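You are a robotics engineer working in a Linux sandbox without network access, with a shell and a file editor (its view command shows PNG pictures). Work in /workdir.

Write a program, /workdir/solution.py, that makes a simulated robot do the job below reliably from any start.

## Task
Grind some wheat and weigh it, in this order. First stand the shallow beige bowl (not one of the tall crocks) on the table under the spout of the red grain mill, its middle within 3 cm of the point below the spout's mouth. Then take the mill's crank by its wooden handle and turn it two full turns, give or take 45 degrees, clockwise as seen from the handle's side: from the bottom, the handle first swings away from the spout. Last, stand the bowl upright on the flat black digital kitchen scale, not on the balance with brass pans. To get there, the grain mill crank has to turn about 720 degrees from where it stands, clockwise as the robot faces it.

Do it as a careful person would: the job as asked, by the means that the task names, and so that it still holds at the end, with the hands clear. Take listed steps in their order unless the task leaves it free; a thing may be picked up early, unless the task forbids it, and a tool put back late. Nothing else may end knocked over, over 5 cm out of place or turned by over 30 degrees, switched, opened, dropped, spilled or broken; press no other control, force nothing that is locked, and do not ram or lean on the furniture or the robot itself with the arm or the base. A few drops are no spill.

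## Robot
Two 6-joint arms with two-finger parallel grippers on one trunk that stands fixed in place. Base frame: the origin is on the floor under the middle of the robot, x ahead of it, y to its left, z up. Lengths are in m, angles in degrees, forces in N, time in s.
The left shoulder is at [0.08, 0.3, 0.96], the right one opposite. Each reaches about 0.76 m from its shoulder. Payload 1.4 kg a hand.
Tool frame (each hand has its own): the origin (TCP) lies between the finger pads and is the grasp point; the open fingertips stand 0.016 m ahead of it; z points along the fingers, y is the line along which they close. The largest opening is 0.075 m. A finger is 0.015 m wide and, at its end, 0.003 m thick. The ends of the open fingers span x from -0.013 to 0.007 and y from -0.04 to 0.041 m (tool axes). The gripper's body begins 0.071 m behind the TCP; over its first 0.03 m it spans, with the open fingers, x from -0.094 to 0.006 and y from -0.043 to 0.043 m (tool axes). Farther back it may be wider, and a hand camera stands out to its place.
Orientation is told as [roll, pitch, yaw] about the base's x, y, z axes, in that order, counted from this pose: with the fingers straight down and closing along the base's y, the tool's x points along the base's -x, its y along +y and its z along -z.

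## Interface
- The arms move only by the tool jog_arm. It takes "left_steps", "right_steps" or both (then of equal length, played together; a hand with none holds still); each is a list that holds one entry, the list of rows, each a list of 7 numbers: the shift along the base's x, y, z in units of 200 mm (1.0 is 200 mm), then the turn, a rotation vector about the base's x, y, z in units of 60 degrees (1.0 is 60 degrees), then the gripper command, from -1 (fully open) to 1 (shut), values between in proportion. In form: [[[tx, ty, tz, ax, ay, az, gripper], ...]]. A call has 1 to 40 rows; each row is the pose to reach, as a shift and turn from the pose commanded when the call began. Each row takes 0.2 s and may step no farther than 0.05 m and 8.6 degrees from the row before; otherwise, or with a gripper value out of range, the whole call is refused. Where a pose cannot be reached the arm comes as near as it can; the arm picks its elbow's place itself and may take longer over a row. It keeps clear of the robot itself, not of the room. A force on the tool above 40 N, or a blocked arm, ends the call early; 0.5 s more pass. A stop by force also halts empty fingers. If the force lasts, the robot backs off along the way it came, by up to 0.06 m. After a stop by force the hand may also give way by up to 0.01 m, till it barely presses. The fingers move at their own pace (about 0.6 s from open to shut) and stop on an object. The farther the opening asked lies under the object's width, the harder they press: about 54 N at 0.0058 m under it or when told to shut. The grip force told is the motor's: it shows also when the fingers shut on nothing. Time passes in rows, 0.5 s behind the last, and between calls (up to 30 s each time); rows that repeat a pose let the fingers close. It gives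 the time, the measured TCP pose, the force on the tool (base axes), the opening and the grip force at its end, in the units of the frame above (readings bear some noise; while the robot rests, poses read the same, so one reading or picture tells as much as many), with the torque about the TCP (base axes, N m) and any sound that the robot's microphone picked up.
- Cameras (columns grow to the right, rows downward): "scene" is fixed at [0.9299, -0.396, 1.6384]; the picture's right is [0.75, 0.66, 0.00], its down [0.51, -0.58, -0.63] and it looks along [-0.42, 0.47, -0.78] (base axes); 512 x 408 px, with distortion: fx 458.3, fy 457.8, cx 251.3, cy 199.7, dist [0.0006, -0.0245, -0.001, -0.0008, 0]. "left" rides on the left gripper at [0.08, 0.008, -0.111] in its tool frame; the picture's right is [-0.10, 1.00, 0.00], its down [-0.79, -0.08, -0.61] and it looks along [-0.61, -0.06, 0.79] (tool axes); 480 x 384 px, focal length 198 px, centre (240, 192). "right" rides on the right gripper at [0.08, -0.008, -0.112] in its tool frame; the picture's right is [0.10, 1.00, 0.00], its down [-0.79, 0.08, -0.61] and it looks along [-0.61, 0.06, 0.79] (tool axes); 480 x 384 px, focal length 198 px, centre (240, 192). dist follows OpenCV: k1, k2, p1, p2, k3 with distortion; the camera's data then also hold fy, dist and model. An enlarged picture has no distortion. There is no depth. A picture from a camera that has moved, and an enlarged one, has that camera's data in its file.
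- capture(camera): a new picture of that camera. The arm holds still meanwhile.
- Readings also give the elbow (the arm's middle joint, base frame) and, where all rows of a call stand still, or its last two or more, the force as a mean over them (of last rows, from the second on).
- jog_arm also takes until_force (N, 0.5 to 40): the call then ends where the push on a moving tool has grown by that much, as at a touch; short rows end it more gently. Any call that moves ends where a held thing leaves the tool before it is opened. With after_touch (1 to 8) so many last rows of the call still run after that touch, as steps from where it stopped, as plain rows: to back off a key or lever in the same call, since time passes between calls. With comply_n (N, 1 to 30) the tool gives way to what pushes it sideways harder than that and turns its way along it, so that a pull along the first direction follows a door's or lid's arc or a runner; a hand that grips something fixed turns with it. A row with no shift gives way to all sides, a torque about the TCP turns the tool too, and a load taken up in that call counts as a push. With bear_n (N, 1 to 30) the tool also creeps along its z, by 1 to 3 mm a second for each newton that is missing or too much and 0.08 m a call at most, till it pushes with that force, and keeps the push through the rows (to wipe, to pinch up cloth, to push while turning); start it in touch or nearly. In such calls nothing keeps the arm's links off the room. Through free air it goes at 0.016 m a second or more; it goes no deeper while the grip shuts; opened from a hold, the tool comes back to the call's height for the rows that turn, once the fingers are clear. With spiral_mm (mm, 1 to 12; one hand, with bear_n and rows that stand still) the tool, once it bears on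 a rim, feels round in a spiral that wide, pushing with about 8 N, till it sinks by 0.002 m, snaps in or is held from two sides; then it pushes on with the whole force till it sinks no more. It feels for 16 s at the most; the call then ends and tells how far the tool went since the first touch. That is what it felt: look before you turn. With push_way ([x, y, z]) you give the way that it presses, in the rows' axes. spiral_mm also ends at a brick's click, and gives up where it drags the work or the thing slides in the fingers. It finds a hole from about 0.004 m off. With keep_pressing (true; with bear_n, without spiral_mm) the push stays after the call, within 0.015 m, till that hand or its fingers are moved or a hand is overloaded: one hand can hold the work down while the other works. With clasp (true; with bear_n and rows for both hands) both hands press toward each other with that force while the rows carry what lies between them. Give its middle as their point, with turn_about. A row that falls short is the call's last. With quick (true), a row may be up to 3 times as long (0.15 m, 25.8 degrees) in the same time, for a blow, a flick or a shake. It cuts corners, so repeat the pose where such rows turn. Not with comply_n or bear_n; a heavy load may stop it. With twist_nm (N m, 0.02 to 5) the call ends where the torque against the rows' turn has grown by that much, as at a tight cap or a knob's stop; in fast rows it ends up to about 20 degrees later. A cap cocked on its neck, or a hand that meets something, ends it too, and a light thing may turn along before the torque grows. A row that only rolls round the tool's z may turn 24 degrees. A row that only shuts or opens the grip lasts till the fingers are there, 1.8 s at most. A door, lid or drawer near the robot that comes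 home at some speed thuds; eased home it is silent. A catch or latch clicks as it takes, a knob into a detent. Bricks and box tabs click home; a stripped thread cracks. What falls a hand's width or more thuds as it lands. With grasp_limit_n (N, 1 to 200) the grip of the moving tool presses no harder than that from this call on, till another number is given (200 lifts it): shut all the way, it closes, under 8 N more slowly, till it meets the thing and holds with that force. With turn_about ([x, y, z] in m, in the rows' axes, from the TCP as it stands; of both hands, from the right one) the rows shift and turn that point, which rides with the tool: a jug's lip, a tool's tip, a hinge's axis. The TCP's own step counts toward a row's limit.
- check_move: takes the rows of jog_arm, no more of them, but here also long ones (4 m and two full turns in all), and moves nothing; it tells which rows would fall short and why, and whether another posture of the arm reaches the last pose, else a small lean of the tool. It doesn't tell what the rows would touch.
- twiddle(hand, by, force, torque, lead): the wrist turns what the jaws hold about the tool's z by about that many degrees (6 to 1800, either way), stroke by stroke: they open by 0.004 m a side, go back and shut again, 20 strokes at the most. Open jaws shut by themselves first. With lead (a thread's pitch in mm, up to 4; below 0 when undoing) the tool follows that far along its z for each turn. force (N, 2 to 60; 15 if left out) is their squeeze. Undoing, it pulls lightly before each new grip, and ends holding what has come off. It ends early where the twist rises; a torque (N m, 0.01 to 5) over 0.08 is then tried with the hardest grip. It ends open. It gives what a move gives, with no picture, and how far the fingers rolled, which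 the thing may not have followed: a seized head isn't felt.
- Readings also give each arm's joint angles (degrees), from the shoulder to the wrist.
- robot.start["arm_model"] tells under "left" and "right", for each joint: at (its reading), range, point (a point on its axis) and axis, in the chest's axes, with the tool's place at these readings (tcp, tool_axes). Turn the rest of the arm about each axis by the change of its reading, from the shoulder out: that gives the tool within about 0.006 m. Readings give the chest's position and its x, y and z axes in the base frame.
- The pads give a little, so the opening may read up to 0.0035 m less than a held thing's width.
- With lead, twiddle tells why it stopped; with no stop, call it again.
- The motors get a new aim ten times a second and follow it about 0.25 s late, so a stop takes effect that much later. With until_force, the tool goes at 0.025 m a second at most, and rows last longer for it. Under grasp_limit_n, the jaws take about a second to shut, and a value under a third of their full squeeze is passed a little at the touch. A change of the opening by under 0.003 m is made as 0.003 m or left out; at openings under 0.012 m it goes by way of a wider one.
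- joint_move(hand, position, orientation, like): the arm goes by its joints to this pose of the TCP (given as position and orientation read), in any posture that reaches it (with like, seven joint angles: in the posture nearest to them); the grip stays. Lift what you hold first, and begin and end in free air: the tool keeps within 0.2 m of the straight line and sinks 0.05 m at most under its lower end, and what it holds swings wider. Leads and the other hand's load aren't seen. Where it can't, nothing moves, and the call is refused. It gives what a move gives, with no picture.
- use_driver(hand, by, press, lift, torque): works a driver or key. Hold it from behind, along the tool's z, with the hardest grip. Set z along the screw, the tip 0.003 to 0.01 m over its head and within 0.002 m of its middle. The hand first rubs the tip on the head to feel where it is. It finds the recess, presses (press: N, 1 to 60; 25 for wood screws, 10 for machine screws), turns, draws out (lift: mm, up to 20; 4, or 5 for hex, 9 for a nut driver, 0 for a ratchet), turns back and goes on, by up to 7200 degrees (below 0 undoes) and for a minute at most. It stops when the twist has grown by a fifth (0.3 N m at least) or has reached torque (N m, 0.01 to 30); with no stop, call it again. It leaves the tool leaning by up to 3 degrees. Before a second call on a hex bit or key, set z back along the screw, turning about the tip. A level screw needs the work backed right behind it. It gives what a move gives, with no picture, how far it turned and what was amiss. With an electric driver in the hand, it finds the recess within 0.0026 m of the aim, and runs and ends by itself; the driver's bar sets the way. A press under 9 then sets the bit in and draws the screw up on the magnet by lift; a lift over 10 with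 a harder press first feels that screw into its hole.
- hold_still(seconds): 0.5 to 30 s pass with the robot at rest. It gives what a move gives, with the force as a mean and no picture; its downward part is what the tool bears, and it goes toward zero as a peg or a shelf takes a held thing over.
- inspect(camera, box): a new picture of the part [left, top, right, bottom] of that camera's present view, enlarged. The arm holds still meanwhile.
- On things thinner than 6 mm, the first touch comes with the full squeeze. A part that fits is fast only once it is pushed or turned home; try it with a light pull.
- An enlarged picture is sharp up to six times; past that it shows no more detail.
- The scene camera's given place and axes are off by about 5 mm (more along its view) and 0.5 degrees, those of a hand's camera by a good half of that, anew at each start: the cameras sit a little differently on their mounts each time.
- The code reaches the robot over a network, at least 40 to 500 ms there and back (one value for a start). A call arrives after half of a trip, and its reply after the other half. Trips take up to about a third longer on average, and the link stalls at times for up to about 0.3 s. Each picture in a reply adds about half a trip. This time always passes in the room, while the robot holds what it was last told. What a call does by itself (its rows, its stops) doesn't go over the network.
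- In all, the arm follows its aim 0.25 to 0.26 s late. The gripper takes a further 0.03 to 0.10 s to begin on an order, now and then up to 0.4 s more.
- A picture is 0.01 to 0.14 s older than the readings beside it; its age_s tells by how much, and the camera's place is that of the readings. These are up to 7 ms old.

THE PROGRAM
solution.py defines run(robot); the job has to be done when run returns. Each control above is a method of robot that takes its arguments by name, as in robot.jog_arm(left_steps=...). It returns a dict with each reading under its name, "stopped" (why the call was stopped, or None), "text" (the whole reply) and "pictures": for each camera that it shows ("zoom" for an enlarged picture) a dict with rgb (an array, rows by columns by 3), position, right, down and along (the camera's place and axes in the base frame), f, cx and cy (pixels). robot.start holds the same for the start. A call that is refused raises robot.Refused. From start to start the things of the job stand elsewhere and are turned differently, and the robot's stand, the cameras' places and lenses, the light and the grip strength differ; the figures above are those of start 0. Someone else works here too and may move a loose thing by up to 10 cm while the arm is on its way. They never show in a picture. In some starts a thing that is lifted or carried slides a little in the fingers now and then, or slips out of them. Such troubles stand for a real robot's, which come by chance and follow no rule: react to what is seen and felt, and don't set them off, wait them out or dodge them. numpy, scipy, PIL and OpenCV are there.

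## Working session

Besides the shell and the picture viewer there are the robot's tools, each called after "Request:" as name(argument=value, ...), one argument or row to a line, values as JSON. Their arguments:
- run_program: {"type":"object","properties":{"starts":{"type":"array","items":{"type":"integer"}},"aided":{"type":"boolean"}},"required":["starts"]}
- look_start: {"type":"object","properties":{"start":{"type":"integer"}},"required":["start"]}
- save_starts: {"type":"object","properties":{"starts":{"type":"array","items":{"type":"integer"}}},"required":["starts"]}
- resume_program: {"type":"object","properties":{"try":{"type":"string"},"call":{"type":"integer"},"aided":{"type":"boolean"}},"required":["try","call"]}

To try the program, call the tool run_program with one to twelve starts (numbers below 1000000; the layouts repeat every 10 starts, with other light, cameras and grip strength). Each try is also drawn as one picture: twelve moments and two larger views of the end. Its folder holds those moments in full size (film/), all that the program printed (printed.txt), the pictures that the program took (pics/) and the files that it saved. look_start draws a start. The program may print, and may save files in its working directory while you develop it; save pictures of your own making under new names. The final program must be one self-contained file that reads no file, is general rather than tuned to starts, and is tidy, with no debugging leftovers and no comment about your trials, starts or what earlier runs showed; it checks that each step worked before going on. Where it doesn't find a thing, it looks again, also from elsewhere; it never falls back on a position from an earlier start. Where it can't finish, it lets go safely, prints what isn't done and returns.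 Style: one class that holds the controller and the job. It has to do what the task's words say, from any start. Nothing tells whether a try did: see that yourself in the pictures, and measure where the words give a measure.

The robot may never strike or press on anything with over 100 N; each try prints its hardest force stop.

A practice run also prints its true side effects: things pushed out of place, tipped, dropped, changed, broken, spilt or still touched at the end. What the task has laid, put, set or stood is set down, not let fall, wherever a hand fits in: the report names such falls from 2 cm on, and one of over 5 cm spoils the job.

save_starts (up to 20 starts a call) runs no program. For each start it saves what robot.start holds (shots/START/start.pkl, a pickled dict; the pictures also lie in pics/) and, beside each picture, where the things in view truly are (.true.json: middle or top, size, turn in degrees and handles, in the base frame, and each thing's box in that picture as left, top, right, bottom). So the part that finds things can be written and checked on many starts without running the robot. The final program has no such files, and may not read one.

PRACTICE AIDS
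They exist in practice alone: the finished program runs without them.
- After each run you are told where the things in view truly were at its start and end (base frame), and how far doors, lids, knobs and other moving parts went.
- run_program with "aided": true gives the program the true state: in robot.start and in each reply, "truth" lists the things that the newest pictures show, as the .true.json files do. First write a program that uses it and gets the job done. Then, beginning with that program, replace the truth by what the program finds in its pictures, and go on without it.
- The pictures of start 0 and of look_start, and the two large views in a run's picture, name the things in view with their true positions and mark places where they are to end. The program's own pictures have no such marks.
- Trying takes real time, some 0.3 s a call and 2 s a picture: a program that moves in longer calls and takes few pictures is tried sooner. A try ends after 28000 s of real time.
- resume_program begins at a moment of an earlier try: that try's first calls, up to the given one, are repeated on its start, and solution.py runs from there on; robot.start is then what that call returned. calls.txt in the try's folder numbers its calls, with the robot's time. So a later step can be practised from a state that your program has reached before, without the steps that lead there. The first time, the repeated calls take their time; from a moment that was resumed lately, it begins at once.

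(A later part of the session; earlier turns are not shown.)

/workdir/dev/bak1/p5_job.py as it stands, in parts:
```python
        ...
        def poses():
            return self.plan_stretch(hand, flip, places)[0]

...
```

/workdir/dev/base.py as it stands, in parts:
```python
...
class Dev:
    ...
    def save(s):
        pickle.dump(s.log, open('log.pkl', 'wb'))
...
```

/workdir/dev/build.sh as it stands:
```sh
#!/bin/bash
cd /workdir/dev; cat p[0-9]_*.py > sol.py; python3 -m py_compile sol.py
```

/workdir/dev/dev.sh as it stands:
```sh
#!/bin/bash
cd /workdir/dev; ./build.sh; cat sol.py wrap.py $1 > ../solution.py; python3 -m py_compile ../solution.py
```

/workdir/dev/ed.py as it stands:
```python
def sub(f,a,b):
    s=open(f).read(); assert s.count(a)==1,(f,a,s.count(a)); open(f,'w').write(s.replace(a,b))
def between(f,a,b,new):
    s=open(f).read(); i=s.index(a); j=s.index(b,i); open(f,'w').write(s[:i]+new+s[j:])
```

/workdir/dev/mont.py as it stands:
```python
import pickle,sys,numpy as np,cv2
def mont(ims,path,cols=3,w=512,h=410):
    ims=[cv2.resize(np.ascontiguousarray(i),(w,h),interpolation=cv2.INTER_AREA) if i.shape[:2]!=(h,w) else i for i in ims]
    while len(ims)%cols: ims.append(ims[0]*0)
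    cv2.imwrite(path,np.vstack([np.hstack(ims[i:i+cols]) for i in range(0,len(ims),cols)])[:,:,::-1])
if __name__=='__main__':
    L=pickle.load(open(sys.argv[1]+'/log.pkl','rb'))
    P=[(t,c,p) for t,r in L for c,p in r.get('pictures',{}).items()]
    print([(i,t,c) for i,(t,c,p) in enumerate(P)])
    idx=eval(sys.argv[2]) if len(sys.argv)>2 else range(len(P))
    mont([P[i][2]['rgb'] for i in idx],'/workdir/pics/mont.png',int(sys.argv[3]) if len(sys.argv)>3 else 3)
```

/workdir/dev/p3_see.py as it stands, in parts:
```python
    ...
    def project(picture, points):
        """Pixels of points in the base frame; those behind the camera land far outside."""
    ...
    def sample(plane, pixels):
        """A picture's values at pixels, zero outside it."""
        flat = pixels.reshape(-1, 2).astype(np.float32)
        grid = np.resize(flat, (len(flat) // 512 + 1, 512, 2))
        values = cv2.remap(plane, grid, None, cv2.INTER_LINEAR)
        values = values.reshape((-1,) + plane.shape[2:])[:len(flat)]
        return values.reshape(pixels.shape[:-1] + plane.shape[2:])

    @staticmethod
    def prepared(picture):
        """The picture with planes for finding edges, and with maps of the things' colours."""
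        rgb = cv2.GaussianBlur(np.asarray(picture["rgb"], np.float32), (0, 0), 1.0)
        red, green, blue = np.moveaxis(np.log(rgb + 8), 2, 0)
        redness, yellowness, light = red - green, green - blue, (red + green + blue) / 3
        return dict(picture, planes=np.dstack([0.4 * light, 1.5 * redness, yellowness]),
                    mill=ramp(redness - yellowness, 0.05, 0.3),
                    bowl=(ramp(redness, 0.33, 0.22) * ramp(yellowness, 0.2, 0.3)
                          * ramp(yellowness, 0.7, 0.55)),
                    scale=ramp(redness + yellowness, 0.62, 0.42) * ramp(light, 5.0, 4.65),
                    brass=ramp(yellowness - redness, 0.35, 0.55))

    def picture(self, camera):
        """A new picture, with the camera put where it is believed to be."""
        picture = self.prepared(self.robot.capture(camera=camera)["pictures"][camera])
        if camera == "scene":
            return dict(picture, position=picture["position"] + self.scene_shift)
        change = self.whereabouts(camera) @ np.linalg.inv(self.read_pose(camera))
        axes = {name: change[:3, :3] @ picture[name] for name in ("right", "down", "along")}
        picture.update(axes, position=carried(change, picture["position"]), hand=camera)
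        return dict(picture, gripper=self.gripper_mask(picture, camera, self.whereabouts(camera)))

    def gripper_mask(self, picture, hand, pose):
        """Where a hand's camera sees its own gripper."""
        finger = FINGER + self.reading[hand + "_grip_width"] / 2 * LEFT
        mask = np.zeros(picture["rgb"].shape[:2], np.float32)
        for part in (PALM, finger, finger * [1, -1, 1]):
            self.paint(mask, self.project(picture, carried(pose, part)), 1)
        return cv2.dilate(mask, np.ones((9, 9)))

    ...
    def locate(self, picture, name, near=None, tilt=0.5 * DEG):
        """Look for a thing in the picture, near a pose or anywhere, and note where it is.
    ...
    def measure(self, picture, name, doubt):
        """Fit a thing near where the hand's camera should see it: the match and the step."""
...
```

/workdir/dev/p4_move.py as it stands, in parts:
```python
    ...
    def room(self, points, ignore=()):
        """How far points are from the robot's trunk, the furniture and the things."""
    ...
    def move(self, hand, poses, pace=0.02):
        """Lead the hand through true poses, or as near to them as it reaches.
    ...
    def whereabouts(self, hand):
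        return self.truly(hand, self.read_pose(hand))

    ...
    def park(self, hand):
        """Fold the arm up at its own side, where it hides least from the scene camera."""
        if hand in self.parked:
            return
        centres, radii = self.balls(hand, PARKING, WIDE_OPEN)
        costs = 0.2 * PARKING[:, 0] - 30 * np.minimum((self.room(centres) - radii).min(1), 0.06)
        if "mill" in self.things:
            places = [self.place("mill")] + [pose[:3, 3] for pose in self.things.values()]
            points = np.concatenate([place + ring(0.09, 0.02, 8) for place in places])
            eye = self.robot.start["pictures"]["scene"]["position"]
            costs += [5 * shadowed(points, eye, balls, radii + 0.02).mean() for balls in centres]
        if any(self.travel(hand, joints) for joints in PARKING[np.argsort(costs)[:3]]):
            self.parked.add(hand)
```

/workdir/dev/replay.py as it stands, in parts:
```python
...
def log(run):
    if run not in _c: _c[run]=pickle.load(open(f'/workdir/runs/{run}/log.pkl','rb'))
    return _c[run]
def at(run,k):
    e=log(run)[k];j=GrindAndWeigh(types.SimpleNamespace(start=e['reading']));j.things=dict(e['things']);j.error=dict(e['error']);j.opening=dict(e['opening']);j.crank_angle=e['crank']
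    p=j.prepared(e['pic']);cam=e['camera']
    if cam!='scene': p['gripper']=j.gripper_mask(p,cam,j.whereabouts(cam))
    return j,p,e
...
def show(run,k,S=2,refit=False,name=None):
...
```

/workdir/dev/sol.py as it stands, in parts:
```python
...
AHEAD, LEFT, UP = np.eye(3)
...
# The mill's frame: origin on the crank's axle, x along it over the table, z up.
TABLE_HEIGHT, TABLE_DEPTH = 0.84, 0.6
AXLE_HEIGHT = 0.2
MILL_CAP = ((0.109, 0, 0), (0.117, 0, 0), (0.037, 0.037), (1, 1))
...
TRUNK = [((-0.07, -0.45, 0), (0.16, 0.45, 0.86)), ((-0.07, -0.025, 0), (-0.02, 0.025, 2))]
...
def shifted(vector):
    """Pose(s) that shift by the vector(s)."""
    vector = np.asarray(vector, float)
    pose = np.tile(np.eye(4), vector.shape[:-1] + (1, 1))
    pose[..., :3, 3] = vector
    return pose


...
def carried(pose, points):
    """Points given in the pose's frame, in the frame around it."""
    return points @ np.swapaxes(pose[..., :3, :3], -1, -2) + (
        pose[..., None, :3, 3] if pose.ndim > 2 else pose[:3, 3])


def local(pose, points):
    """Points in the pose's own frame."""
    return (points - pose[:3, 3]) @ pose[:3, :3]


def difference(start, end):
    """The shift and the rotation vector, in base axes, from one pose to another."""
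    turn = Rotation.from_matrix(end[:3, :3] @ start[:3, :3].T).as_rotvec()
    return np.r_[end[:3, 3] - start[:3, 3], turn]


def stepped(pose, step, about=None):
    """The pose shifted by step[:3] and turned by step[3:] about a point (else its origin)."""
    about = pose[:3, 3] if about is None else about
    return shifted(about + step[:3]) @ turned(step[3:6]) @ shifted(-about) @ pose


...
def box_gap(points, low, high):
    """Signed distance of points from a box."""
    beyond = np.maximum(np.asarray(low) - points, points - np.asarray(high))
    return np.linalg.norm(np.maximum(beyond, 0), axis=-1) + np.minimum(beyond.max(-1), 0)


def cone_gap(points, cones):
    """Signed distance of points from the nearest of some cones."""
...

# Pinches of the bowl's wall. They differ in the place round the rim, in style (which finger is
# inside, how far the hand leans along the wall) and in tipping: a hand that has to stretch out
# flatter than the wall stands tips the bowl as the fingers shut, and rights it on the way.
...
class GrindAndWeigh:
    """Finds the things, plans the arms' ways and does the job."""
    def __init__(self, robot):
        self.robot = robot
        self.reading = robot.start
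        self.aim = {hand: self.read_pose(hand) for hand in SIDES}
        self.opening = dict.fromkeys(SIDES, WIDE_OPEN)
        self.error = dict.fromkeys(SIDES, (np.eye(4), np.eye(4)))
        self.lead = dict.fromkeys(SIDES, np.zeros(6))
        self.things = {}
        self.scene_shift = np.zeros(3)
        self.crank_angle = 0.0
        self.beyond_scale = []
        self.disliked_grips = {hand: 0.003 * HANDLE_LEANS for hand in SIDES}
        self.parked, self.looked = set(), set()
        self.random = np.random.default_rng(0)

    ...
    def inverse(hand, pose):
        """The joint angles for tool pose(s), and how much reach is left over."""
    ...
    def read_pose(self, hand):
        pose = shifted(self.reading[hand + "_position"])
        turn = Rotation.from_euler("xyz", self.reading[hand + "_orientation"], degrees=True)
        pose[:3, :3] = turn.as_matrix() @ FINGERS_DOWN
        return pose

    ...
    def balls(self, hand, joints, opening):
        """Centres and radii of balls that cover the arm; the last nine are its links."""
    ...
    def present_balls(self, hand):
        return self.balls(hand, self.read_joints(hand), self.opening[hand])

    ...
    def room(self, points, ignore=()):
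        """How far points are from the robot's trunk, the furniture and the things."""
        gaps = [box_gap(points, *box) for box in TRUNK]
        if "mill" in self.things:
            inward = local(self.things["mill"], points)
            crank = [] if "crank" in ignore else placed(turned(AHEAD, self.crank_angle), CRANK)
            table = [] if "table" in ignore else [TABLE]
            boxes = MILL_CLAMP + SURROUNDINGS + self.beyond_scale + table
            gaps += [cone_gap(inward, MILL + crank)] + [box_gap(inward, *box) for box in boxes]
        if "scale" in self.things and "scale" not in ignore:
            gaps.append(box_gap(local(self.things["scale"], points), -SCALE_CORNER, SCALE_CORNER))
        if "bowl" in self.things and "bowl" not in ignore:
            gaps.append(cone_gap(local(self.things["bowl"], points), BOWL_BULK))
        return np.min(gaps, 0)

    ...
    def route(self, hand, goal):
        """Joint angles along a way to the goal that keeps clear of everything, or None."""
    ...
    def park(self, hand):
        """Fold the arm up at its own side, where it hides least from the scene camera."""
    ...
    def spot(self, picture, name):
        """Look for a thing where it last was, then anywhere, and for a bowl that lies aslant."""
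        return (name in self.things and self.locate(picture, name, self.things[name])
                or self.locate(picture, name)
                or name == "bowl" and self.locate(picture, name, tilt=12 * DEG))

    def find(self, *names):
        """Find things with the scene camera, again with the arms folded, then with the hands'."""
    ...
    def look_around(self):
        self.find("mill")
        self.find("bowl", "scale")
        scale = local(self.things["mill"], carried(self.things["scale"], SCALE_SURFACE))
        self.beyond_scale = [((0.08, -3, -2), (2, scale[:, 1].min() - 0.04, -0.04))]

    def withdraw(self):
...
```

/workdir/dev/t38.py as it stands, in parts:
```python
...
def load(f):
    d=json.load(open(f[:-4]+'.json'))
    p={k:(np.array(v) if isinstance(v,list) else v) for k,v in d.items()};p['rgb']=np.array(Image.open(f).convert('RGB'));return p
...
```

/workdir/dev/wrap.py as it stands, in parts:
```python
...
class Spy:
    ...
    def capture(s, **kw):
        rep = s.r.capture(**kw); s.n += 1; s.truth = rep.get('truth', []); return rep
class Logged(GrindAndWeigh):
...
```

```bash
cd /workdir/dev; export OMP_NUM_THREADS=1; grep -n "scene_shift\|beyond_scale\|def prepared\|self.prepared" p?_*.py; python - <<'EOF'
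from ed import *
sub('p3_see.py','''    def prepared(picture):
        """The picture with planes for finding edges, and with maps of the things' colours."""
        rgb = cv2.GaussianBlur(np.asarray(picture["rgb"], np.float32), (0, 0), 1.0)
        red, green, blue = np.moveaxis(np.log(rgb + 8), 2, 0)
''','''    def prepared(picture, cast=0.0):
        """The picture with planes for finding edges, and with maps of the things' colours."""
        rgb = cv2.GaussianBlur(np.asarray(picture["rgb"], np.float32), (0, 0), 1.0)
        red, green, blue = np.moveaxis(np.log(rgb + 8) - np.float32(cast), 2, 0)
''')
sub('p3_see.py','''        picture = self.prepared(self.robot.capture(camera=camera)["pictures"][camera])
        if camera == "scene":
''','''        picture = self.robot.capture(camera=camera)["pictures"][camera]
        picture = self.prepared(picture, self.scene_cast * (camera == "scene"))
        if camera == "scene":
''')
sub('p3_see.py','''    def gripper_mask(self''','''    def colour_cast(self, picture):
        """How a picture's colours are tinted, going by the wood of the table."""
        pixels = self.project(picture, carried(self.things["mill"], TABLE_TOP))
        wood = self.sample(picture["rgb"], pixels)
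        wood = np.log(wood[wood.any(1)] + 8.0)
        return np.median(wood - wood[:, 1:2], 0) - WOOD_TINT if len(wood) else np.zeros(3)

    def gripper_mask(self''')
sub('p2_arm.py','''        self.scene_shift = np.zeros(3)
''','''        self.scene_shift, self.scene_cast = np.zeros((2, 3))
''')
sub('p1_head.py','''
# Pinches of the bowl's wall.''','''TABLE_TOP = np.mgrid[0.06:0.4:0.02, -0.7:0:0.02, -AXLE_HEIGHT:0].reshape(3, -1).T
WOOD_TINT = np.array([0.33, 0, -0.43])

# Pinches of the bowl's wall.''')
sub('p5_job.py','''        self.find("mill")
''','''        self.find("mill")
        self.scene_cast = self.colour_cast(self.robot.start["pictures"]["scene"])
''')
sub('p4_move.py','''        gaps = [box_gap(points, *box) for box in TRUNK]
''','''        gaps = [box_gap(points, *box) for box in TRUNK]
        if not self.beyond_scale:
            gaps.append(points[..., 2] - TABLE_HEIGHT - CLUTTER_HEIGHT)
''')
sub('p4_move.py','''        """How far points are from the robot's trunk, the furniture and the things."""
''','''        """How far points are from the robot's trunk, the furniture and the things.

        Till those are found, something may stand anywhere at the height of the table."""
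''')
sub('p1_head.py','''TABLE_HEIGHT, TABLE_DEPTH = 0.84, 0.6
''','''TABLE_HEIGHT, TABLE_DEPTH, CLUTTER_HEIGHT = 0.84, 0.6, 0.16
''')
sub('p5_job.py','''        self.beyond_scale = [((0.08, -3, -2), (2, scale[:, 1].min() - 0.04, -0.04))]
''','''        self.beyond_scale = [
            ((0.08, -3, -2), (2, scale[:, 1].min() - 0.04, CLUTTER_HEIGHT - AXLE_HEIGHT))]
''')
EOF
./build.sh; cat > t46.py <<'EOF'
# finder on all first scene pictures under extra colour casts; old against new
import sys,pickle,types,importlib.util,time
import numpy as np
def mod(path):
    sp=importlib.util.spec_from_file_location('m',path);m=importlib.util.module_from_spec(sp);sp.loader.exec_module(m);return m
old,new=mod('bak9/sol.py'),mod('sol.py')
S=pickle.load(open('/tmp/scenes.pkl','rb'))
starts={l:pickle.load(open(f'/workdir/shots/{l}/start.pkl','rb')) for l in range(10)}
for gain in eval(sys.argv[2]):
  bad={'old':[],'new':[]};errs=[]
  for s in [s for s in S if eval(sys.argv[1])]:
    d=S[s];pic=dict(d['pic']);pic['rgb']=np.clip(pic['rgb']*np.array(gain),0,255).astype(np.uint8)
    j0=new.GrindAndWeigh(types.SimpleNamespace(start=starts[s%10]))
    if not j0.locate(j0.prepared(pic),'mill') or np.linalg.norm((j0.things['mill']-d['mill'])[:2,3])>0.03:
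        bad['new'].append(f'{s}mill');continue
    for tag,m in (('old',old),('new',new)):
        j=m.GrindAndWeigh(types.SimpleNamespace(start=starts[s%10]));j.things=dict(j0.things)
        p=j.prepared(pic) if m is old else j.prepared(pic,j.colour_cast(pic))
        p['position']=p['position']+j0.scene_shift
        for n in ('bowl','scale'):
            ok=j.spot(p,n);e=ok and np.linalg.norm((j.things[n]-d[n]-j.things['mill']+d['mill'])[:2,3])
            if not ok or e>0.02 or n=='scale' and j.things[n][:2,0]@d[n][:2,0]<.98: bad[tag].append(f'{s}{n}'+('!' if ok else ''))
            elif m is new: errs.append(e)
  print(gain,bad,np.percentile(errs,[50,95,100]).round(4),flush=True)
EOF
timeout 570 python t46.py True '[(1,1,1)]'
```

```text
p1_head.py:247:        self.scene_shift = np.zeros(3)
p1_head.py:249:        self.beyond_scale = []
p3_see.py:28:    def prepared(picture):
p3_see.py:42:        picture = self.prepared(self.robot.capture(camera=camera)["pictures"][camera])
p3_see.py:44:            return dict(picture, position=picture["position"] + self.scene_shift)
p3_see.py:301:            self.scene_shift = self.scene_shift - rise * UP * ("hand" not in picture)
p4_move.py:10:            boxes = MILL_CLAMP + SURROUNDINGS + self.beyond_scale + table
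p5_job.py:336:        self.beyond_scale = [((0.08, -3, -2), (2, scale[:, 1].min() - 0.04, -0.04))]Traceback (most recent call last):
  File "<stdin>", line 25, in <module>
  File "/workdir/dev/ed.py", line 2, in sub
    s=open(f).read(); assert s.count(a)==1,(f,a,s.count(a)); open(f,'w').write(s.replace(a,b))
                             ^^^^^^^^^^^^^
AssertionError: ('p2_arm.py', '        self.scene_shift = np.zeros(3)\n', 0)
Traceback (most recent call last):
  File "/workdir/dev/t46.py", line 18, in <module>
    p=j.prepared(pic) if m is old else j.prepared(pic,j.colour_cast(pic))
                                                      ~~~~~~~~~~~~~^^^^^
  File "/workdir/dev/sol.py", line 391, in colour_cast
    pixels = self.project(picture, carried(self.things["mill"], TABLE_TOP))
                                                                ^^^^^^^^^
NameError: name 'TABLE_TOP' is not defined
```

```bash
cd /workdir/dev; export OMP_NUM_THREADS=1; python - <<'EOF'
from ed import *
sub('p1_head.py','''        self.scene_shift = np.zeros(3)
''','''        self.scene_shift, self.scene_cast = np.zeros((2, 3))
''')
sub('p1_head.py','''
# Pinches of the bowl's wall.''','''TABLE_TOP = np.mgrid[0.06:0.4:0.02, -0.7:0:0.02, -AXLE_HEIGHT:0].reshape(3, -1).T
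WOOD_TINT = np.array([0.33, 0, -0.43])

# Pinches of the bowl's wall.''')
sub('p5_job.py','''        self.find("mill")
''','''        self.find("mill")
        self.scene_cast = self.colour_cast(self.robot.start["pictures"]["scene"])
''')
sub('p4_move.py','''        gaps = [box_gap(points, *box) for box in TRUNK]
''','''        gaps = [box_gap(points, *box) for box in TRUNK]
        if not self.beyond_scale:
            gaps.append(points[..., 2] - TABLE_HEIGHT - CLUTTER_HEIGHT)
''')
sub('p4_move.py','''        """How far points are from the robot's trunk, the furniture and the things."""
''','''        """How far points are from the robot's trunk, the furniture and the things.

        Till those are found, something may stand anywhere at the height of the table."""
''')
sub('p1_head.py','''TABLE_HEIGHT, TABLE_DEPTH = 0.84, 0.6
''','''TABLE_HEIGHT, TABLE_DEPTH, CLUTTER_HEIGHT = 0.84, 0.6, 0.16
''')
sub('p5_job.py','''        self.beyond_scale = [((0.08, -3, -2), (2, scale[:, 1].min() - 0.04, -0.04))]
''','''        self.beyond_scale = [
            ((0.08, -3, -2), (2, scale[:, 1].min() - 0.04, CLUTTER_HEIGHT - AXLE_HEIGHT))]
''')
EOF
./build.sh; timeout 570 python t46.py True '[(1,1,1)]'
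```

```text
(1, 1, 1) {'old': ['143bowl'], 'new': []} [0.0042 0.009  0.0161]
```

```bash
cd /workdir/dev; export OMP_NUM_THREADS=1; time timeout 575 python t46.py 's%7==3 or s in (147,111,71,60,129,113)' '[(.9,1,1),(1.1,1,1),(1,1,.9),(1,1,1.1),(.92,1,1.08),(1.08,1,.92),(.7,.7,.7),(1.3,1.3,1.3)]'
```

```text
(0.9, 1, 1) {'old': ['3bowl', '10bowl', '38bowl', '59bowl', '60bowl', '66bowl', '71bowl', '73bowl', '111bowl', '113bowl', '115bowl', '143bowl'], 'new': []} [0.0041 0.0099 0.01  ]
(1.1, 1, 1) {'old': ['17bowl', '113bowl', '147bowl'], 'new': []} [0.0038 0.0098 0.01  ]
(1, 1, 0.9) {'old': ['143bowl'], 'new': []} [0.004  0.0098 0.01  ]
(1, 1, 1.1) {'old': ['143bowl'], 'new': []} [0.0039 0.0099 0.0109]
(0.92, 1, 1.08) {'old': ['3bowl', '3scale', '10bowl', '38bowl', '60bowl', '66bowl', '71bowl', '111bowl', '111scale', '113bowl', '143bowl', '143scale'], 'new': []} [0.004  0.01   0.0109]
(1.08, 1, 0.92) {'old': ['113bowl!', '147bowl'], 'new': []} [0.004  0.0096 0.01  ]
(0.7, 0.7, 0.7) {'old': ['111scale', '143bowl'], 'new': []} [0.0043 0.0098 0.01  ]
(1.3, 1.3, 1.3) {'old': [], 'new': []} [0.004  0.0099 0.0108]
real	7m20.027s
user	7m16.304s
sys	0m2.477s
```

```bash
cd /workdir/dev; export OMP_NUM_THREADS=1; cat > t47.py <<'EOF'
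# hand-camera fits under extra colour casts
from replay import *
import glob
runs=sorted({f.split('/')[3] for f in glob.glob('/workdir/runs/*/log.pkl')})
items=[]
for run in runs[::-1]:
    try: L=log(run)
    except Exception: continue
    ks=[k for k,e in enumerate(L) if 'fit' in e and e['fit'][0]==sys.argv[1] and e['fit'][1]>0.7 and len(e['fit'][2])==7]
    items+=[(run,k) for k in ks[:1]+ks[2:3]]
items=items[::max(1,len(items)//int(sys.argv[2]))]
gains=[(1,1,1),(.88,1,1),(1.12,1,1),(1,1,.88),(1,1,1.12)]
bad={g:[] for g in gains};tones=[]
for run,k in items:
    j,p,e=at(run,k);name=e['fit'][0];ref=None
    for g in gains:
        q=j.prepared(dict(e['pic'],rgb=np.clip(e['pic']['rgb']*np.array(g),0,255).astype(np.uint8)));q['gripper']=p['gripper']
        m,st=j.measure(q,name,1.0);T=stepped(j.things[name],st,p['position'])
        if ref is None: ref=stepped(j.things[name],e['fit'][2],p['position'])
        d=np.linalg.norm((T-ref)[:3,3])
        if m<0.63 or d>0.006: bad[g].append(f'{run}:{k} {m:.2f} {d*1e3:.0f}')
print(len(items));[print(g,b) for g,b in bad.items()]
EOF
time timeout 570 python t47.py bowl 35
```

```text
47
(1, 1, 1) ['041_start54:8 0.33 30', '041_start44:8 0.82 63', '041_start34:8 0.43 66', '041_start14:8 0.00 25', '041_start129:8 0.52 72']
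(0.88, 1, 1) ['041_start54:8 0.48 86', '041_start44:8 0.84 63', '041_start34:8 0.43 69', '041_start14:8 0.00 27', '041_start129:8 0.53 72', '014_start38:4 0.77 24', '014_start34:8 0.55 11', '013_start28:4 0.65 8', '012_start22:36 0.61 18']
(1.12, 1, 1) ['041_start54:8 0.37 45', '041_start44:8 0.83 63', '041_start34:8 0.42 66', '041_start14:8 0.00 27', '041_start129:8 0.43 51']
(1, 1, 0.88) ['041_start54:8 0.35 28', '041_start44:8 0.82 63', '041_start34:8 0.48 80', '041_start14:8 0.00 27', '041_start129:8 0.46 54']
(1, 1, 1.12) ['041_start54:8 0.35 38', '041_start44:8 0.85 63', '041_start34:8 0.43 65', '041_start14:8 0.00 26', '041_start129:8 0.51 72', '040_start64:4 0.95 18', '026_start64:4 0.96 18']
real	1m43.552s
user	1m37.938s
sys	0m7.643s
```

```bash
cd /workdir/dev; export OMP_NUM_THREADS=1; cmp ../solution.py bak9/sol.py && echo "solution.py = bak9"; ./build.sh; diff bak9/sol.py sol.py; python - <<'EOF'
from replay import *
for run in ('041_start54','041_start44','041_start34','041_start14','041_start129'):
    j,p,e=at(run,8); m,st=j.measure(p,'bowl',0.25)
    a,b=(stepped(j.things['bowl'],s,p['position']) for s in (st,e['fit'][2]))
    print(run,[x['camera'] for x in log(run)[6:9]],f'match {m:.2f} off {np.linalg.norm((a-b)[:3,3])*1e3:.1f} mm')
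EOF
```

```text
solution.py = bak9
39c39
< TABLE_HEIGHT, TABLE_DEPTH = 0.84, 0.6
---
> TABLE_HEIGHT, TABLE_DEPTH, CLUTTER_HEIGHT = 0.84, 0.6, 0.16
190a191,192
> TABLE_TOP = np.mgrid[0.06:0.4:0.02, -0.7:0:0.02, -AXLE_HEIGHT:0].reshape(3, -1).T
> WOOD_TINT = np.array([0.33, 0, -0.43])
247c249
<         self.scene_shift = np.zeros(3)
---
>         self.scene_shift, self.scene_cast = np.zeros((2, 3))
366c368
<     def prepared(picture):
---
>     def prepared(picture, cast=0.0):
369c371
<         red, green, blue = np.moveaxis(np.log(rgb + 8), 2, 0)
---
>         red, green, blue = np.moveaxis(np.log(rgb + 8) - np.float32(cast), 2, 0)
380c382,383
<         picture = self.prepared(self.robot.capture(camera=camera)["pictures"][camera])
---
>         picture = self.robot.capture(camera=camera)["pictures"][camera]
>         picture = self.prepared(picture, self.scene_cast * (camera == "scene"))
387a391,397
>     def colour_cast(self, picture):
>         """How a picture's colours are tinted, going by the wood of the table."""
>         pixels = self.project(picture, carried(self.things["mill"], TABLE_TOP))
>         wood = self.sample(picture["rgb"], pixels)
>         wood = np.log(wood[wood.any(1)] + 8.0)
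>         return np.median(wood - wood[:, 1:2], 0) - WOOD_TINT if len(wood) else np.zeros(3)
> 
719c729,731
<         """How far points are from the robot's trunk, the furniture and the things."""
---
>         """How far points are from the robot's trunk, the furniture and the things.
> 
>         Till those are found, something may stand anywhere at the height of the table."""
720a733,734
>         if not self.beyond_scale:
>             gaps.append(points[..., 2] - TABLE_HEIGHT - CLUTTER_HEIGHT)
1231a1246
>         self.scene_cast = self.colour_cast(self.robot.start["pictures"]["scene"])
1234c1249,1250
<         self.beyond_scale = [((0.08, -3, -2), (2, scale[:, 1].min() - 0.04, -0.04))]
---
>         self.beyond_scale = [
>             ((0.08, -3, -2), (2, scale[:, 1].min() - 0.04, CLUTTER_HEIGHT - AXLE_HEIGHT))]
041_start54 ['right', 'right', 'right'] match 0.23 off 13.6 mm
041_start44 ['right', 'right', 'right'] match 0.37 off 20.1 mm
041_start34 ['right', 'right', 'right'] match 0.27 off 33.9 mm
041_start14 ['right', 'right', 'right'] match 0.00 off 26.0 mm
041_start129 ['right', 'right', 'right'] match 0.31 off 39.2 mm
```

```bash
cd /workdir/dev; export OMP_NUM_THREADS=1; cat > t48.py <<'EOF'
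# first fold of the arms with the things not yet found: true clearance from the balance and the table
import sys,pickle,types,importlib.util,json
import numpy as np
def mod(path):
    sp=importlib.util.spec_from_file_location('m',path);m=importlib.util.module_from_spec(sp);sp.loader.exec_module(m);return m
old,new=mod('bak9/sol.py'),mod('sol.py')
S=pickle.load(open('/tmp/scenes.pkl','rb'))
for lay in range(10):
    st=pickle.load(open(f'/workdir/shots/{lay}/start.pkl','rb'));d=S[lay];out=[]
    for m in (old,new):
      for known in ((),('mill',)):
        j=m.GrindAndWeigh(types.SimpleNamespace(start=dict(st)));j.things={n:d[n] for n in known};ways=[]
        def travel(hand,joints):
            w=j.route(hand,joints)
            if w is not None: ways.append((hand,w))
            return w is not None
        j.travel=travel
        for h in m.SIDES: j.park(h)
        worst=[]
        for h,w in ways:
            c,r=j.balls(h,w,0.075);q=m.local(d['mill'],c)
            balance=m.box_gap(q,(0.16,-0.96,-0.2),(0.37,-0.56,-0.06))-r
            rest=np.minimum(m.cone_gap(q,m.MILL+m.CRANK),np.minimum(m.box_gap(m.local(d['scale'],c),-m.SCALE_CORNER,m.SCALE_CORNER),m.cone_gap(m.local(d['bowl'],c),m.BOWL_BULK)))-r
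            worst.append((balance.min(),rest.min(),rest[0].min()))
        w=np.min(worst,0)*1e3
        out.append(f'{len(ways)} bal {w[0]:4.0f} things {w[1]:4.0f}({w[2]:.0f})')
    print(lay,' | '.join(out),flush=True)
EOF
python - <<'EOF'
import pickle
from sol import *
S=pickle.load(open('/tmp/scenes.pkl','rb'));print(local(S[3]['mill'],np.array([[.311,-.636,.92],[.4,-.548,.958],[.223,-.725,.958]])))
EOF
timeout 500 python t48.py
```

```text
[[ 0.26162951 -0.78913117 -0.12      ]
 [ 0.26233662 -0.66397327 -0.082     ]
 [ 0.26233662 -0.91428907 -0.082     ]]
0 2 bal  190 things   74(77) | 2 bal  190 things   74(77) | 2 bal  190 things   74(77) | 2 bal  190 things   74(77)
1 2 bal  143 things   25(80) | 2 bal  143 things   44(80) | 2 bal  143 things   25(80) | 2 bal  143 things   29(80)
2 2 bal   51 things   66(66) | 2 bal   51 things   66(66) | 2 bal   51 things   66(66) | 2 bal   51 things   66(66)
3 2 bal  -28 things   17(17) | 2 bal  -28 things   17(17) | 2 bal  -28 things   17(17) | 2 bal  -28 things   17(17)
4 2 bal  127 things  187(214) | 2 bal  127 things  187(214) | 2 bal  119 things  186(214) | 2 bal  119 things  186(214)
5 2 bal   13 things   73(73) | 2 bal   13 things   73(73) | 2 bal   13 things   73(73) | 2 bal   13 things   73(73)
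6 2 bal   63 things  205(205) | 2 bal   63 things  205(205) | 2 bal   63 things  205(205) | 2 bal   63 things  205(205)
7 2 bal   14 things   10(10) | 2 bal   14 things   10(10) | 2 bal   14 things   10(10) | 2 bal   14 things   10(10)
8 2 bal  190 things   74(77) | 2 bal  190 things   74(77) | 2 bal  190 things   74(77) | 2 bal  190 things   74(77)
9 2 bal   -7 things   10(10) | 2 bal   -7 things   10(10) | 2 bal   -7 things   10(10) | 2 bal   -7 things   10(10)
```

```bash
cd /workdir/dev; export OMP_NUM_THREADS=1; grep -n -E "pic [4-9] |pic 10|measure|correct|PEEK" ../runs/041_start34/log.txt | head -20 | cut -c1-170; sed -n '/^MAIN = /,$p' ../runs/041_start34/solution.py | cut -c1-200 | head -30; python - <<'EOF'
from replay import *
from PIL import Image
Image.fromarray(np.hstack([show('041_start34',k,S=1) for k in (5,6,8)])).save('/workdir/pics/o41.png')
EOF
```

```text
21:      [pic 4 call 13 right] bowl [0.904, -0.306, 0.871] tilt 0 crank -0.0
22:      measure bowl 0.88 [-2.7  0.6 15.7  4.4 -4.7 -0.1  0. ]
23:    correct True shift [  4.2  -1.7 -12.1] turn [ 2.4 -0.6 -6. ] crank 0.0 (call 13, t 46.0)
30:        [pic 5 call 18 right] bowl [0.904, -0.306, 0.871] tilt 0 crank -0.0
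31:        measure bowl 0.79 [ 1.6 -3.8  0.   0.1  0.  -0.3  0. ]
32:      correct True shift [  3.1   2.4 -12. ] turn [ 2.4 -0.3 -6. ] crank 0.0 (call 18, t 53.0)
36:      [pic 6 call 21 right] bowl [0.904, -0.306, 0.871] tilt 0 crank -0.0
37:   !! call 27 stopped in row 2 (right hand): the held thing left the tool; the commanded pose is now the measured one []
38:      [pic 7 call 29 right] bowl [0.891, -0.309, 0.914] tilt 58 crank -0.0
49:    [pic 8 call 36 right] bowl [0.696, -0.171, 0.909] tilt 12 crank -0.0
50:measure bowl 0.89 [ 4.8 -4.5  0.5 -0.3  0.6  0.4  0. ]
51:measure bowl 0.85 [24.7  1.6 -7.9 -4.9 -1.5 -6.7  0. ]
52:measure bowl 0.85 [ 13.6  22.1 -16.5 -20.2   1.2   0.4   0. ]
MAIN = lambda job: job.work()
SHOTS = []; OUT = []
def shot(s, hand, label):
    picture = s.picture(hand); tr = {t['name']: t for t in s.robot.truth}.get('flour bowl')
    SHOTS.append((label, picture, tr, s.whereabouts(hand), s.state(hand)))
def evaluate(s):
    s.hidden = lambda p, pts, px: s.sample(p['gripper'], px) > 0
    for label, picture, tr, T, state in SHOTS:
        if tr is None: OUT.append(f'{label}: no truth'); continue
        way = unit(np.cross(UP, np.array(tr['centre']) - T[:3, 3]))
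        s.things['bowl'] = shifted(tr['centre']) @ turned(way, -tr['tilt'] * DEG) @ shifted(-0.0305 * UP)
        m, st = s.measure(picture, 'bowl', 1.0); B = stepped(s.things['bowl'], st, picture['position'])
        rim = local(T, carried(B, ring(BOWL_RADIUS, BOWL_HEIGHT, 720))); k = np.where((rim[:, 2] < 0.04) & (abs(rim[:, 1]) < 0.045), abs(rim[:, 0]), 9).argmin()
        OUT.append(f"{label}: m{m:.2f} depth {16 - rim[k, 2] * 1e3:.0f} y {rim[k, 1] * 1e3:.0f} bowl {tr['centre']} tilt {tr['tilt']} {state.split(' F[')[0]}")
class Done(Exception): pass
_tip = Logged.tip_in
def tip_in(s, hand, sag):
    shot(s, hand, f'flat {sag[3] / JOINT_SAG[3]:.1f} before'); _tip(s, hand, sag); shot(s, hand, 'shut')
Logged.tip_in = tip_in
_hover = Logged.hover
def hover(s, hand, poses, aloft):
    r = _hover(s, hand, poses, aloft); shot(s, hand, f'carried {r}'); raise Done
Logged.hover = hover
def MAIN(job):
    try: job.look_around(); job.bring_bowl('mill')
    except (Done, RuntimeError): pass
    evaluate(job); print(' | '.join(OUT))
```

View /workdir/pics/o41.png

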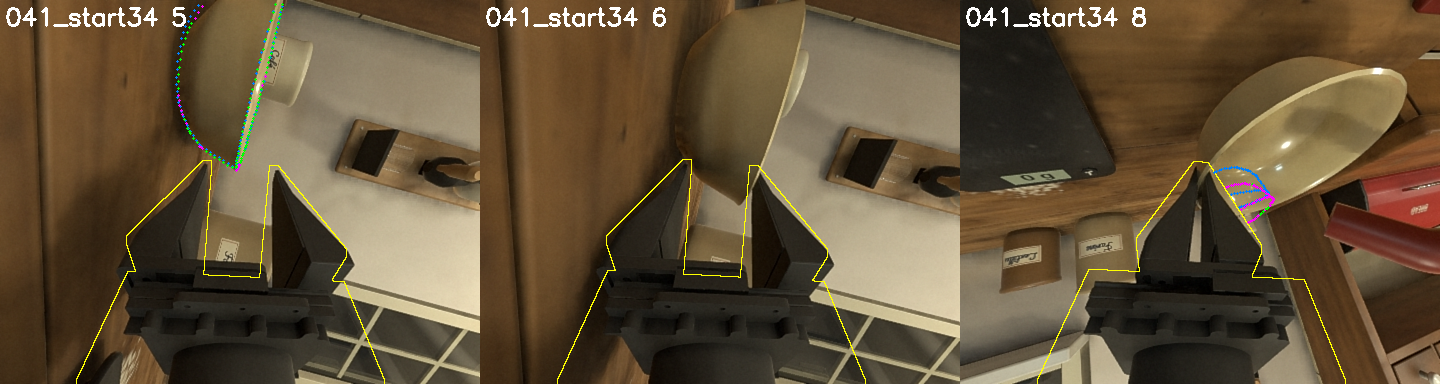

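```bash
cd /workdir/dev; export OMP_NUM_THREADS=1; python - <<'EOF'
from ed import *
sub('p4_move.py','''        """Fold the arm up at its own side, where it hides least from the scene camera."""
        if hand in self.parked:
            return
''','''        """Fold the arm up at its own side, where it hides least from the scene camera. While
        it isn't known what stands around, the hand first rises straight up."""
        if hand in self.parked:
            return
        rise = -self.room(self.present_balls(hand)[0]).min()
        if not self.beyond_scale and rise > 0:
            self.move(hand, [shifted((rise + 0.03) * UP) @ self.whereabouts(hand)])
''')
s=open('t48.py').read()
s=s.replace("        j.travel=travel\n","""        j.travel=travel;rises=[]
        def play(hand,poses,pace=0):
            a=j.read_pose(hand);d_=m.difference(a,poses[-1]);q=j.inverse(hand,np.array([m.stepped(a,d_*t) for t in np.linspace(0,1,12)]))[0];ways.append((hand,q))
            e=m.Rotation.from_matrix(poses[-1][:3,:3]@m.FINGERS_DOWN).as_euler('xyz',degrees=True)
            j.reading.update({hand+'_position':poses[-1][:3,3],hand+'_orientation':e,hand+'_joint angles':np.insert(q[-1]/m.DEG,2,0)});return True
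        j.play=play
""")
open('t48.py','w').write(s)
EOF
./build.sh; timeout 500 python t48.py
```

```text
0 2 bal  190 things   74(77) | 2 bal  190 things   74(77) | 4 bal  190 things   77(77) | 4 bal  190 things   77(77)
1 2 bal  143 things   25(80) | 2 bal  143 things   44(80) | 4 bal  143 things   34(63) | 4 bal  143 things   37(63)
2 2 bal   51 things   66(66) | 2 bal   51 things   66(66) | 4 bal   89 things   66(66) | 4 bal   89 things   66(66)
3 2 bal  -28 things   17(17) | 2 bal  -28 things   17(17) | 4 bal   36 things   17(17) | 4 bal   36 things   17(17)
4 2 bal  127 things  187(214) | 2 bal  127 things  187(214) | 4 bal  151 things  214(214) | 4 bal  151 things  214(214)
5 2 bal   13 things   73(73) | 2 bal   13 things   73(73) | 4 bal   12 things   73(73) | 4 bal   12 things   73(73)
6 2 bal   63 things  205(205) | 2 bal   63 things  205(205) | 4 bal   63 things  205(205) | 4 bal   63 things  205(205)
7 2 bal   14 things   10(10) | 2 bal   14 things   10(10) | 4 bal   84 things   10(10) | 4 bal   84 things   10(10)
8 2 bal  190 things   74(77) | 2 bal  190 things   74(77) | 4 bal  190 things   77(77) | 4 bal  190 things   77(77)
9 2 bal   -7 things   10(10) | 2 bal   -7 things   10(10) | 4 bal   68 things   10(10) | 4 bal   68 things   10(10)
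```

```bash
cd /workdir/dev; mkdir -p bak10; cp p?_*.py sol.py bak10/; cat > x9.py <<'EOF'
_spot = Logged.spot
def spot(s, picture, name):
    if name == 'scale' and len(s.log) == 2 and BLIND(s): return False
    return _spot(s, picture, name)
BLIND = lambda s: s.things['mill'][1, 3] > 0.1
Logged.spot = spot
EOF
./dev.sh x9.py; echo built
```

```text
built
```

Request:
run_program(
  starts=[146,149,143],
  aided=true,
)

```text
start 146: the program ran to its end; ended at 322 s after 130 calls; force stops 0; side effects: none; picture: runs/045_start146/film.png
truly, at the start (base frame, m): flour bowl middle [0.764, -0.38, 0.871], turned -117.0 degrees; grain mill catching spot top [0.704, -0.159, 0.84], turned -135.0 degrees; grain mill crank middle [0.66, 0.061, 0.952], turned to -0.0 degrees (shut 0.0, open 360.0); kitchen scale pan top [0.522, -0.409, 0.858], turned 45.0 degrees; left balance tray middle [0.399, -0.619, 0.958], turned to 0.0 degrees (shut -12.0, open 12.0); balance beam middle [0.311, -0.707, 0.921], turned to -0.0 degrees (shut -9.0, open 9.0); kitchen balance middle [0.311, -0.707, 0.92], turned -135.0 degrees; kitchen scale middle [0.534, -0.422, 0.849], turned 45.0 degrees; kitchen scale tare button middle [0.634, -0.443, 0.859], slid to -0.0 (shut 0.0, open 0.002)
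truly, at the end (base frame, m): flour bowl middle [0.523, -0.407, 0.889], turned 176.0 degrees; grain mill catching spot top [0.704, -0.159, 0.84], turned -135.0 degrees; grain mill crank middle [0.655, 0.055, 0.953], turned to 714.9 degrees (shut 0.0, open 360.0); kitchen scale pan top [0.522, -0.409, 0.858], turned 45.0 degrees; right balance tray middle [0.223, -0.796, 0.958], turned to 0.0 degrees (shut -12.0, open 12.0); balance beam middle [0.311, -0.707, 0.921], turned to -0.0 degrees (shut -9.0, open 9.0); left balance tray middle [0.399, -0.619, 0.958], turned to 0.0 degrees (shut -12.0, open 12.0); half kilo weight middle [0.028, -0.792, 0.87], turned -135.0 degrees; kitchen balance middle [0.311, -0.707, 0.92], turned -135.0 degrees; two hundred gram weight middle [-0.018, -0.838, 0.862], turned -135.0 degrees; two hundred gram weight middle [-0.057, -0.877, 0.862], turned -135.0 degrees
truly, parts that move: grain mill crank turns from 0 (shut) to 360 (open) degrees: -0 at the start, -0.1 to 714.9 on the way, 714.9 at the end; left balance tray turns from -12 (shut) to 12 (open) degrees: 0 at the start, 0 to 0 on the way, 0 at the end; balance beam turns from -9 (shut) to 9 (open) degrees: -0 at the start, -0 to -0 on the way, -0 at the end; kitchen scale tare button slides from 0 (shut) to 2 (open) mm: -0 at the start, -0 to -0 on the way, -0 at the end; utensil drawer slides from 0 (shut) to 319 (open) mm: 0 at the start, 0 to 0 on the way, 0 at the end; soap drawer slides from 0 (shut) to 190 (open) mm: 0 at the start, 0 to 0 on the way, 0 at the end; right balance tray turns from -12 (shut) to 12 (open) degrees: 0 at the start, 0 to 0 on the way, 0 at the end
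> carry:2 > stroke:4  NO:1
The wheat is ground and the bowl stands on the scale.

start 149: the program ran to its end; ended at 384 s after 165 calls; force stops 1, the hardest at 40 N; side effects: none; picture: runs/045_start149/film.png
truly, at the start (base frame, m): flour bowl middle [0.823, -0.273, 0.871], turned -8.0 degrees; grain mill catching spot top [0.739, -0.124, 0.84], turned -135.0 degrees; grain mill crank middle [0.696, 0.096, 0.952], turned to -0.0 degrees (shut 0.0, open 360.0); kitchen scale pan top [0.489, -0.305, 0.858], turned 45.0 degrees; kitchen scale middle [0.502, -0.318, 0.849], turned 45.0 degrees; kitchen scale tare button middle [0.602, -0.34, 0.859], slid to -0.0 (shut 0.0, open 0.002); left balance tray middle [0.435, -0.583, 0.958], turned to 0.0 degrees (shut -12.0, open 12.0); utensil drawer middle [0.631, -0.339, 0.712], slid to 0.0 (shut 0.0, open 0.319); kitchen balance middle [0.346, -0.672, 0.92], turned -135.0 degrees; balance beam middle [0.346, -0.672, 0.921], turned to -0.0 degrees (shut -9.0, open 9.0)
truly, at the end (base frame, m): flour bowl middle [0.482, -0.295, 0.889], turned -9.0 degrees; grain mill catching spot top [0.739, -0.124, 0.84], turned -135.0 degrees; grain mill crank middle [0.694, 0.095, 0.952], turned to 718.7 degrees (shut 0.0, open 360.0); kitchen scale pan top [0.489, -0.305, 0.858], turned 45.0 degrees; right balance tray middle [0.258, -0.76, 0.958], turned to 0.0 degrees (shut -12.0, open 12.0); half kilo weight middle [0.064, -0.757, 0.87], turned -135.0 degrees; balance beam middle [0.346, -0.672, 0.921], turned to -0.0 degrees (shut -9.0, open 9.0); two hundred gram weight middle [0.018, -0.803, 0.862], turned -135.0 degrees; left balance tray middle [0.435, -0.583, 0.958], turned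 to 0.0 degrees (shut -12.0, open 12.0); kitchen balance middle [0.346, -0.672, 0.92], turned -135.0 degrees; two hundred gram weight middle [-0.021, -0.841, 0.862], turned -135.0 degrees; hundred gram weight middle [-0.057, -0.877, 0.858], turned -135.0 degrees
truly, parts that move: grain mill crank turns from 0 (shut) to 360 (open) degrees: -0 at the start, -1.6 to 718.8 on the way, 718.7 at the end; kitchen scale tare button slides from 0 (shut) to 2 (open) mm: -0 at the start, -0 to -0 on the way, -0 at the end; left balance tray turns from -12 (shut) to 12 (open) degrees: 0 at the start, 0 to 0 on the way, 0 at the end; utensil drawer slides from 0 (shut) to 319 (open) mm: 0 at the start, 0 to 0 on the way, 0 at the end; balance beam turns from -9 (shut) to 9 (open) degrees: -0 at the start, -0 to -0 on the way, -0 at the end; right balance tray turns from -12 (shut) to 12 (open) degrees: 0 at the start, 0 to 0 on the way, 0 at the end; dial turns from 0 (shut) to 355 (open) degrees: 0 at the start, 0 to 0 on the way, 0 at the end; tool drawer slides from 0 (shut) to 319 (open) mm: 0 at the start, 0 to 0 on the way, 0 at the end
> carry:2 > stroke:6 !!:1
The wheat is ground and the bowl stands on the scale.

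start 143: the program ran to its end; ended at 385 s after 131 calls; force stops 0; side effects: none; picture: runs/045_start143/film.png
truly, at the start (base frame, m): flour bowl middle [0.721, -0.156, 0.871], turned -167.0 degrees; grain mill catching spot top [0.704, -0.088, 0.84], turned -135.0 degrees; grain mill crank middle [0.66, 0.132, 0.952], turned to -0.0 degrees (shut 0.0, open 360.0); kitchen scale pan top [0.536, -0.273, 0.858], turned 45.0 degrees; kitchen scale middle [0.549, -0.286, 0.849], turned 45.0 degrees; kitchen scale tare button middle [0.648, -0.308, 0.859], slid to -0.0 (shut 0.0, open 0.002); left balance tray middle [0.4, -0.548, 0.958], turned to 0.0 degrees (shut -12.0, open 12.0); utensil drawer middle [0.596, -0.304, 0.712], slid to 0.0 (shut 0.0, open 0.319); kitchen balance middle [0.311, -0.636, 0.92], turned -135.0 degrees
truly, at the end (base frame, m): flour bowl middle [0.527, -0.271, 0.889], turned 150.0 degrees; grain mill catching spot top [0.704, -0.088, 0.84], turned -135.0 degrees; grain mill crank middle [0.657, 0.128, 0.952], turned to 716.5 degrees (shut 0.0, open 360.0); kitchen scale pan top [0.536, -0.273, 0.858], turned 45.0 degrees; right balance tray middle [0.223, -0.725, 0.958], turned to 0.0 degrees (shut -12.0, open 12.0); half kilo weight middle [0.028, -0.721, 0.87], turned -135.0 degrees; balance beam middle [0.311, -0.636, 0.921], turned to -0.0 degrees (shut -9.0, open 9.0); left balance tray middle [0.4, -0.548, 0.958], turned to 0.0 degrees (shut -12.0, open 12.0); kitchen balance middle [0.311, -0.636, 0.92], turned -135.0 degrees; two hundred gram weight middle [-0.018, -0.767, 0.862], turned -135.0 degrees; two hundred gram weight middle [-0.057, -0.806, 0.862], turned -135.0 degrees; hundred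 gram weight middle [-0.092, -0.841, 0.858], turned -135.0 degrees; tool drawer middle [0.146, -0.754, 0.712], slid to 0.0 (shut 0.0, open 0.319)
truly, parts that move: grain mill crank turns from 0 (shut) to 360 (open) degrees: -0 at the start, -0 to 716.5 on the way, 716.5 at the end; kitchen scale tare button slides from 0 (shut) to 2 (open) mm: -0 at the start, -0 to -0 on the way, -0 at the end; left balance tray turns from -12 (shut) to 12 (open) degrees: 0 at the start, 0 to 0 on the way, 0 at the end; utensil drawer slides from 0 (shut) to 319 (open) mm: 0 at the start, 0 to 0 on the way, 0 at the end; balance beam turns from -9 (shut) to 9 (open) degrees: -0 at the start, -0 to -0 on the way, -0 at the end; tool drawer slides from 0 (shut) to 319 (open) mm: 0 at the start, 0 to 0 on the way, 0 at the end; right balance tray turns from -12 (shut) to 12 (open) degrees: 0 at the start, 0 to 0 on the way, 0 at the end
> carry:2 > stroke:4
The wheat is ground and the bowl stands on the scale.
```

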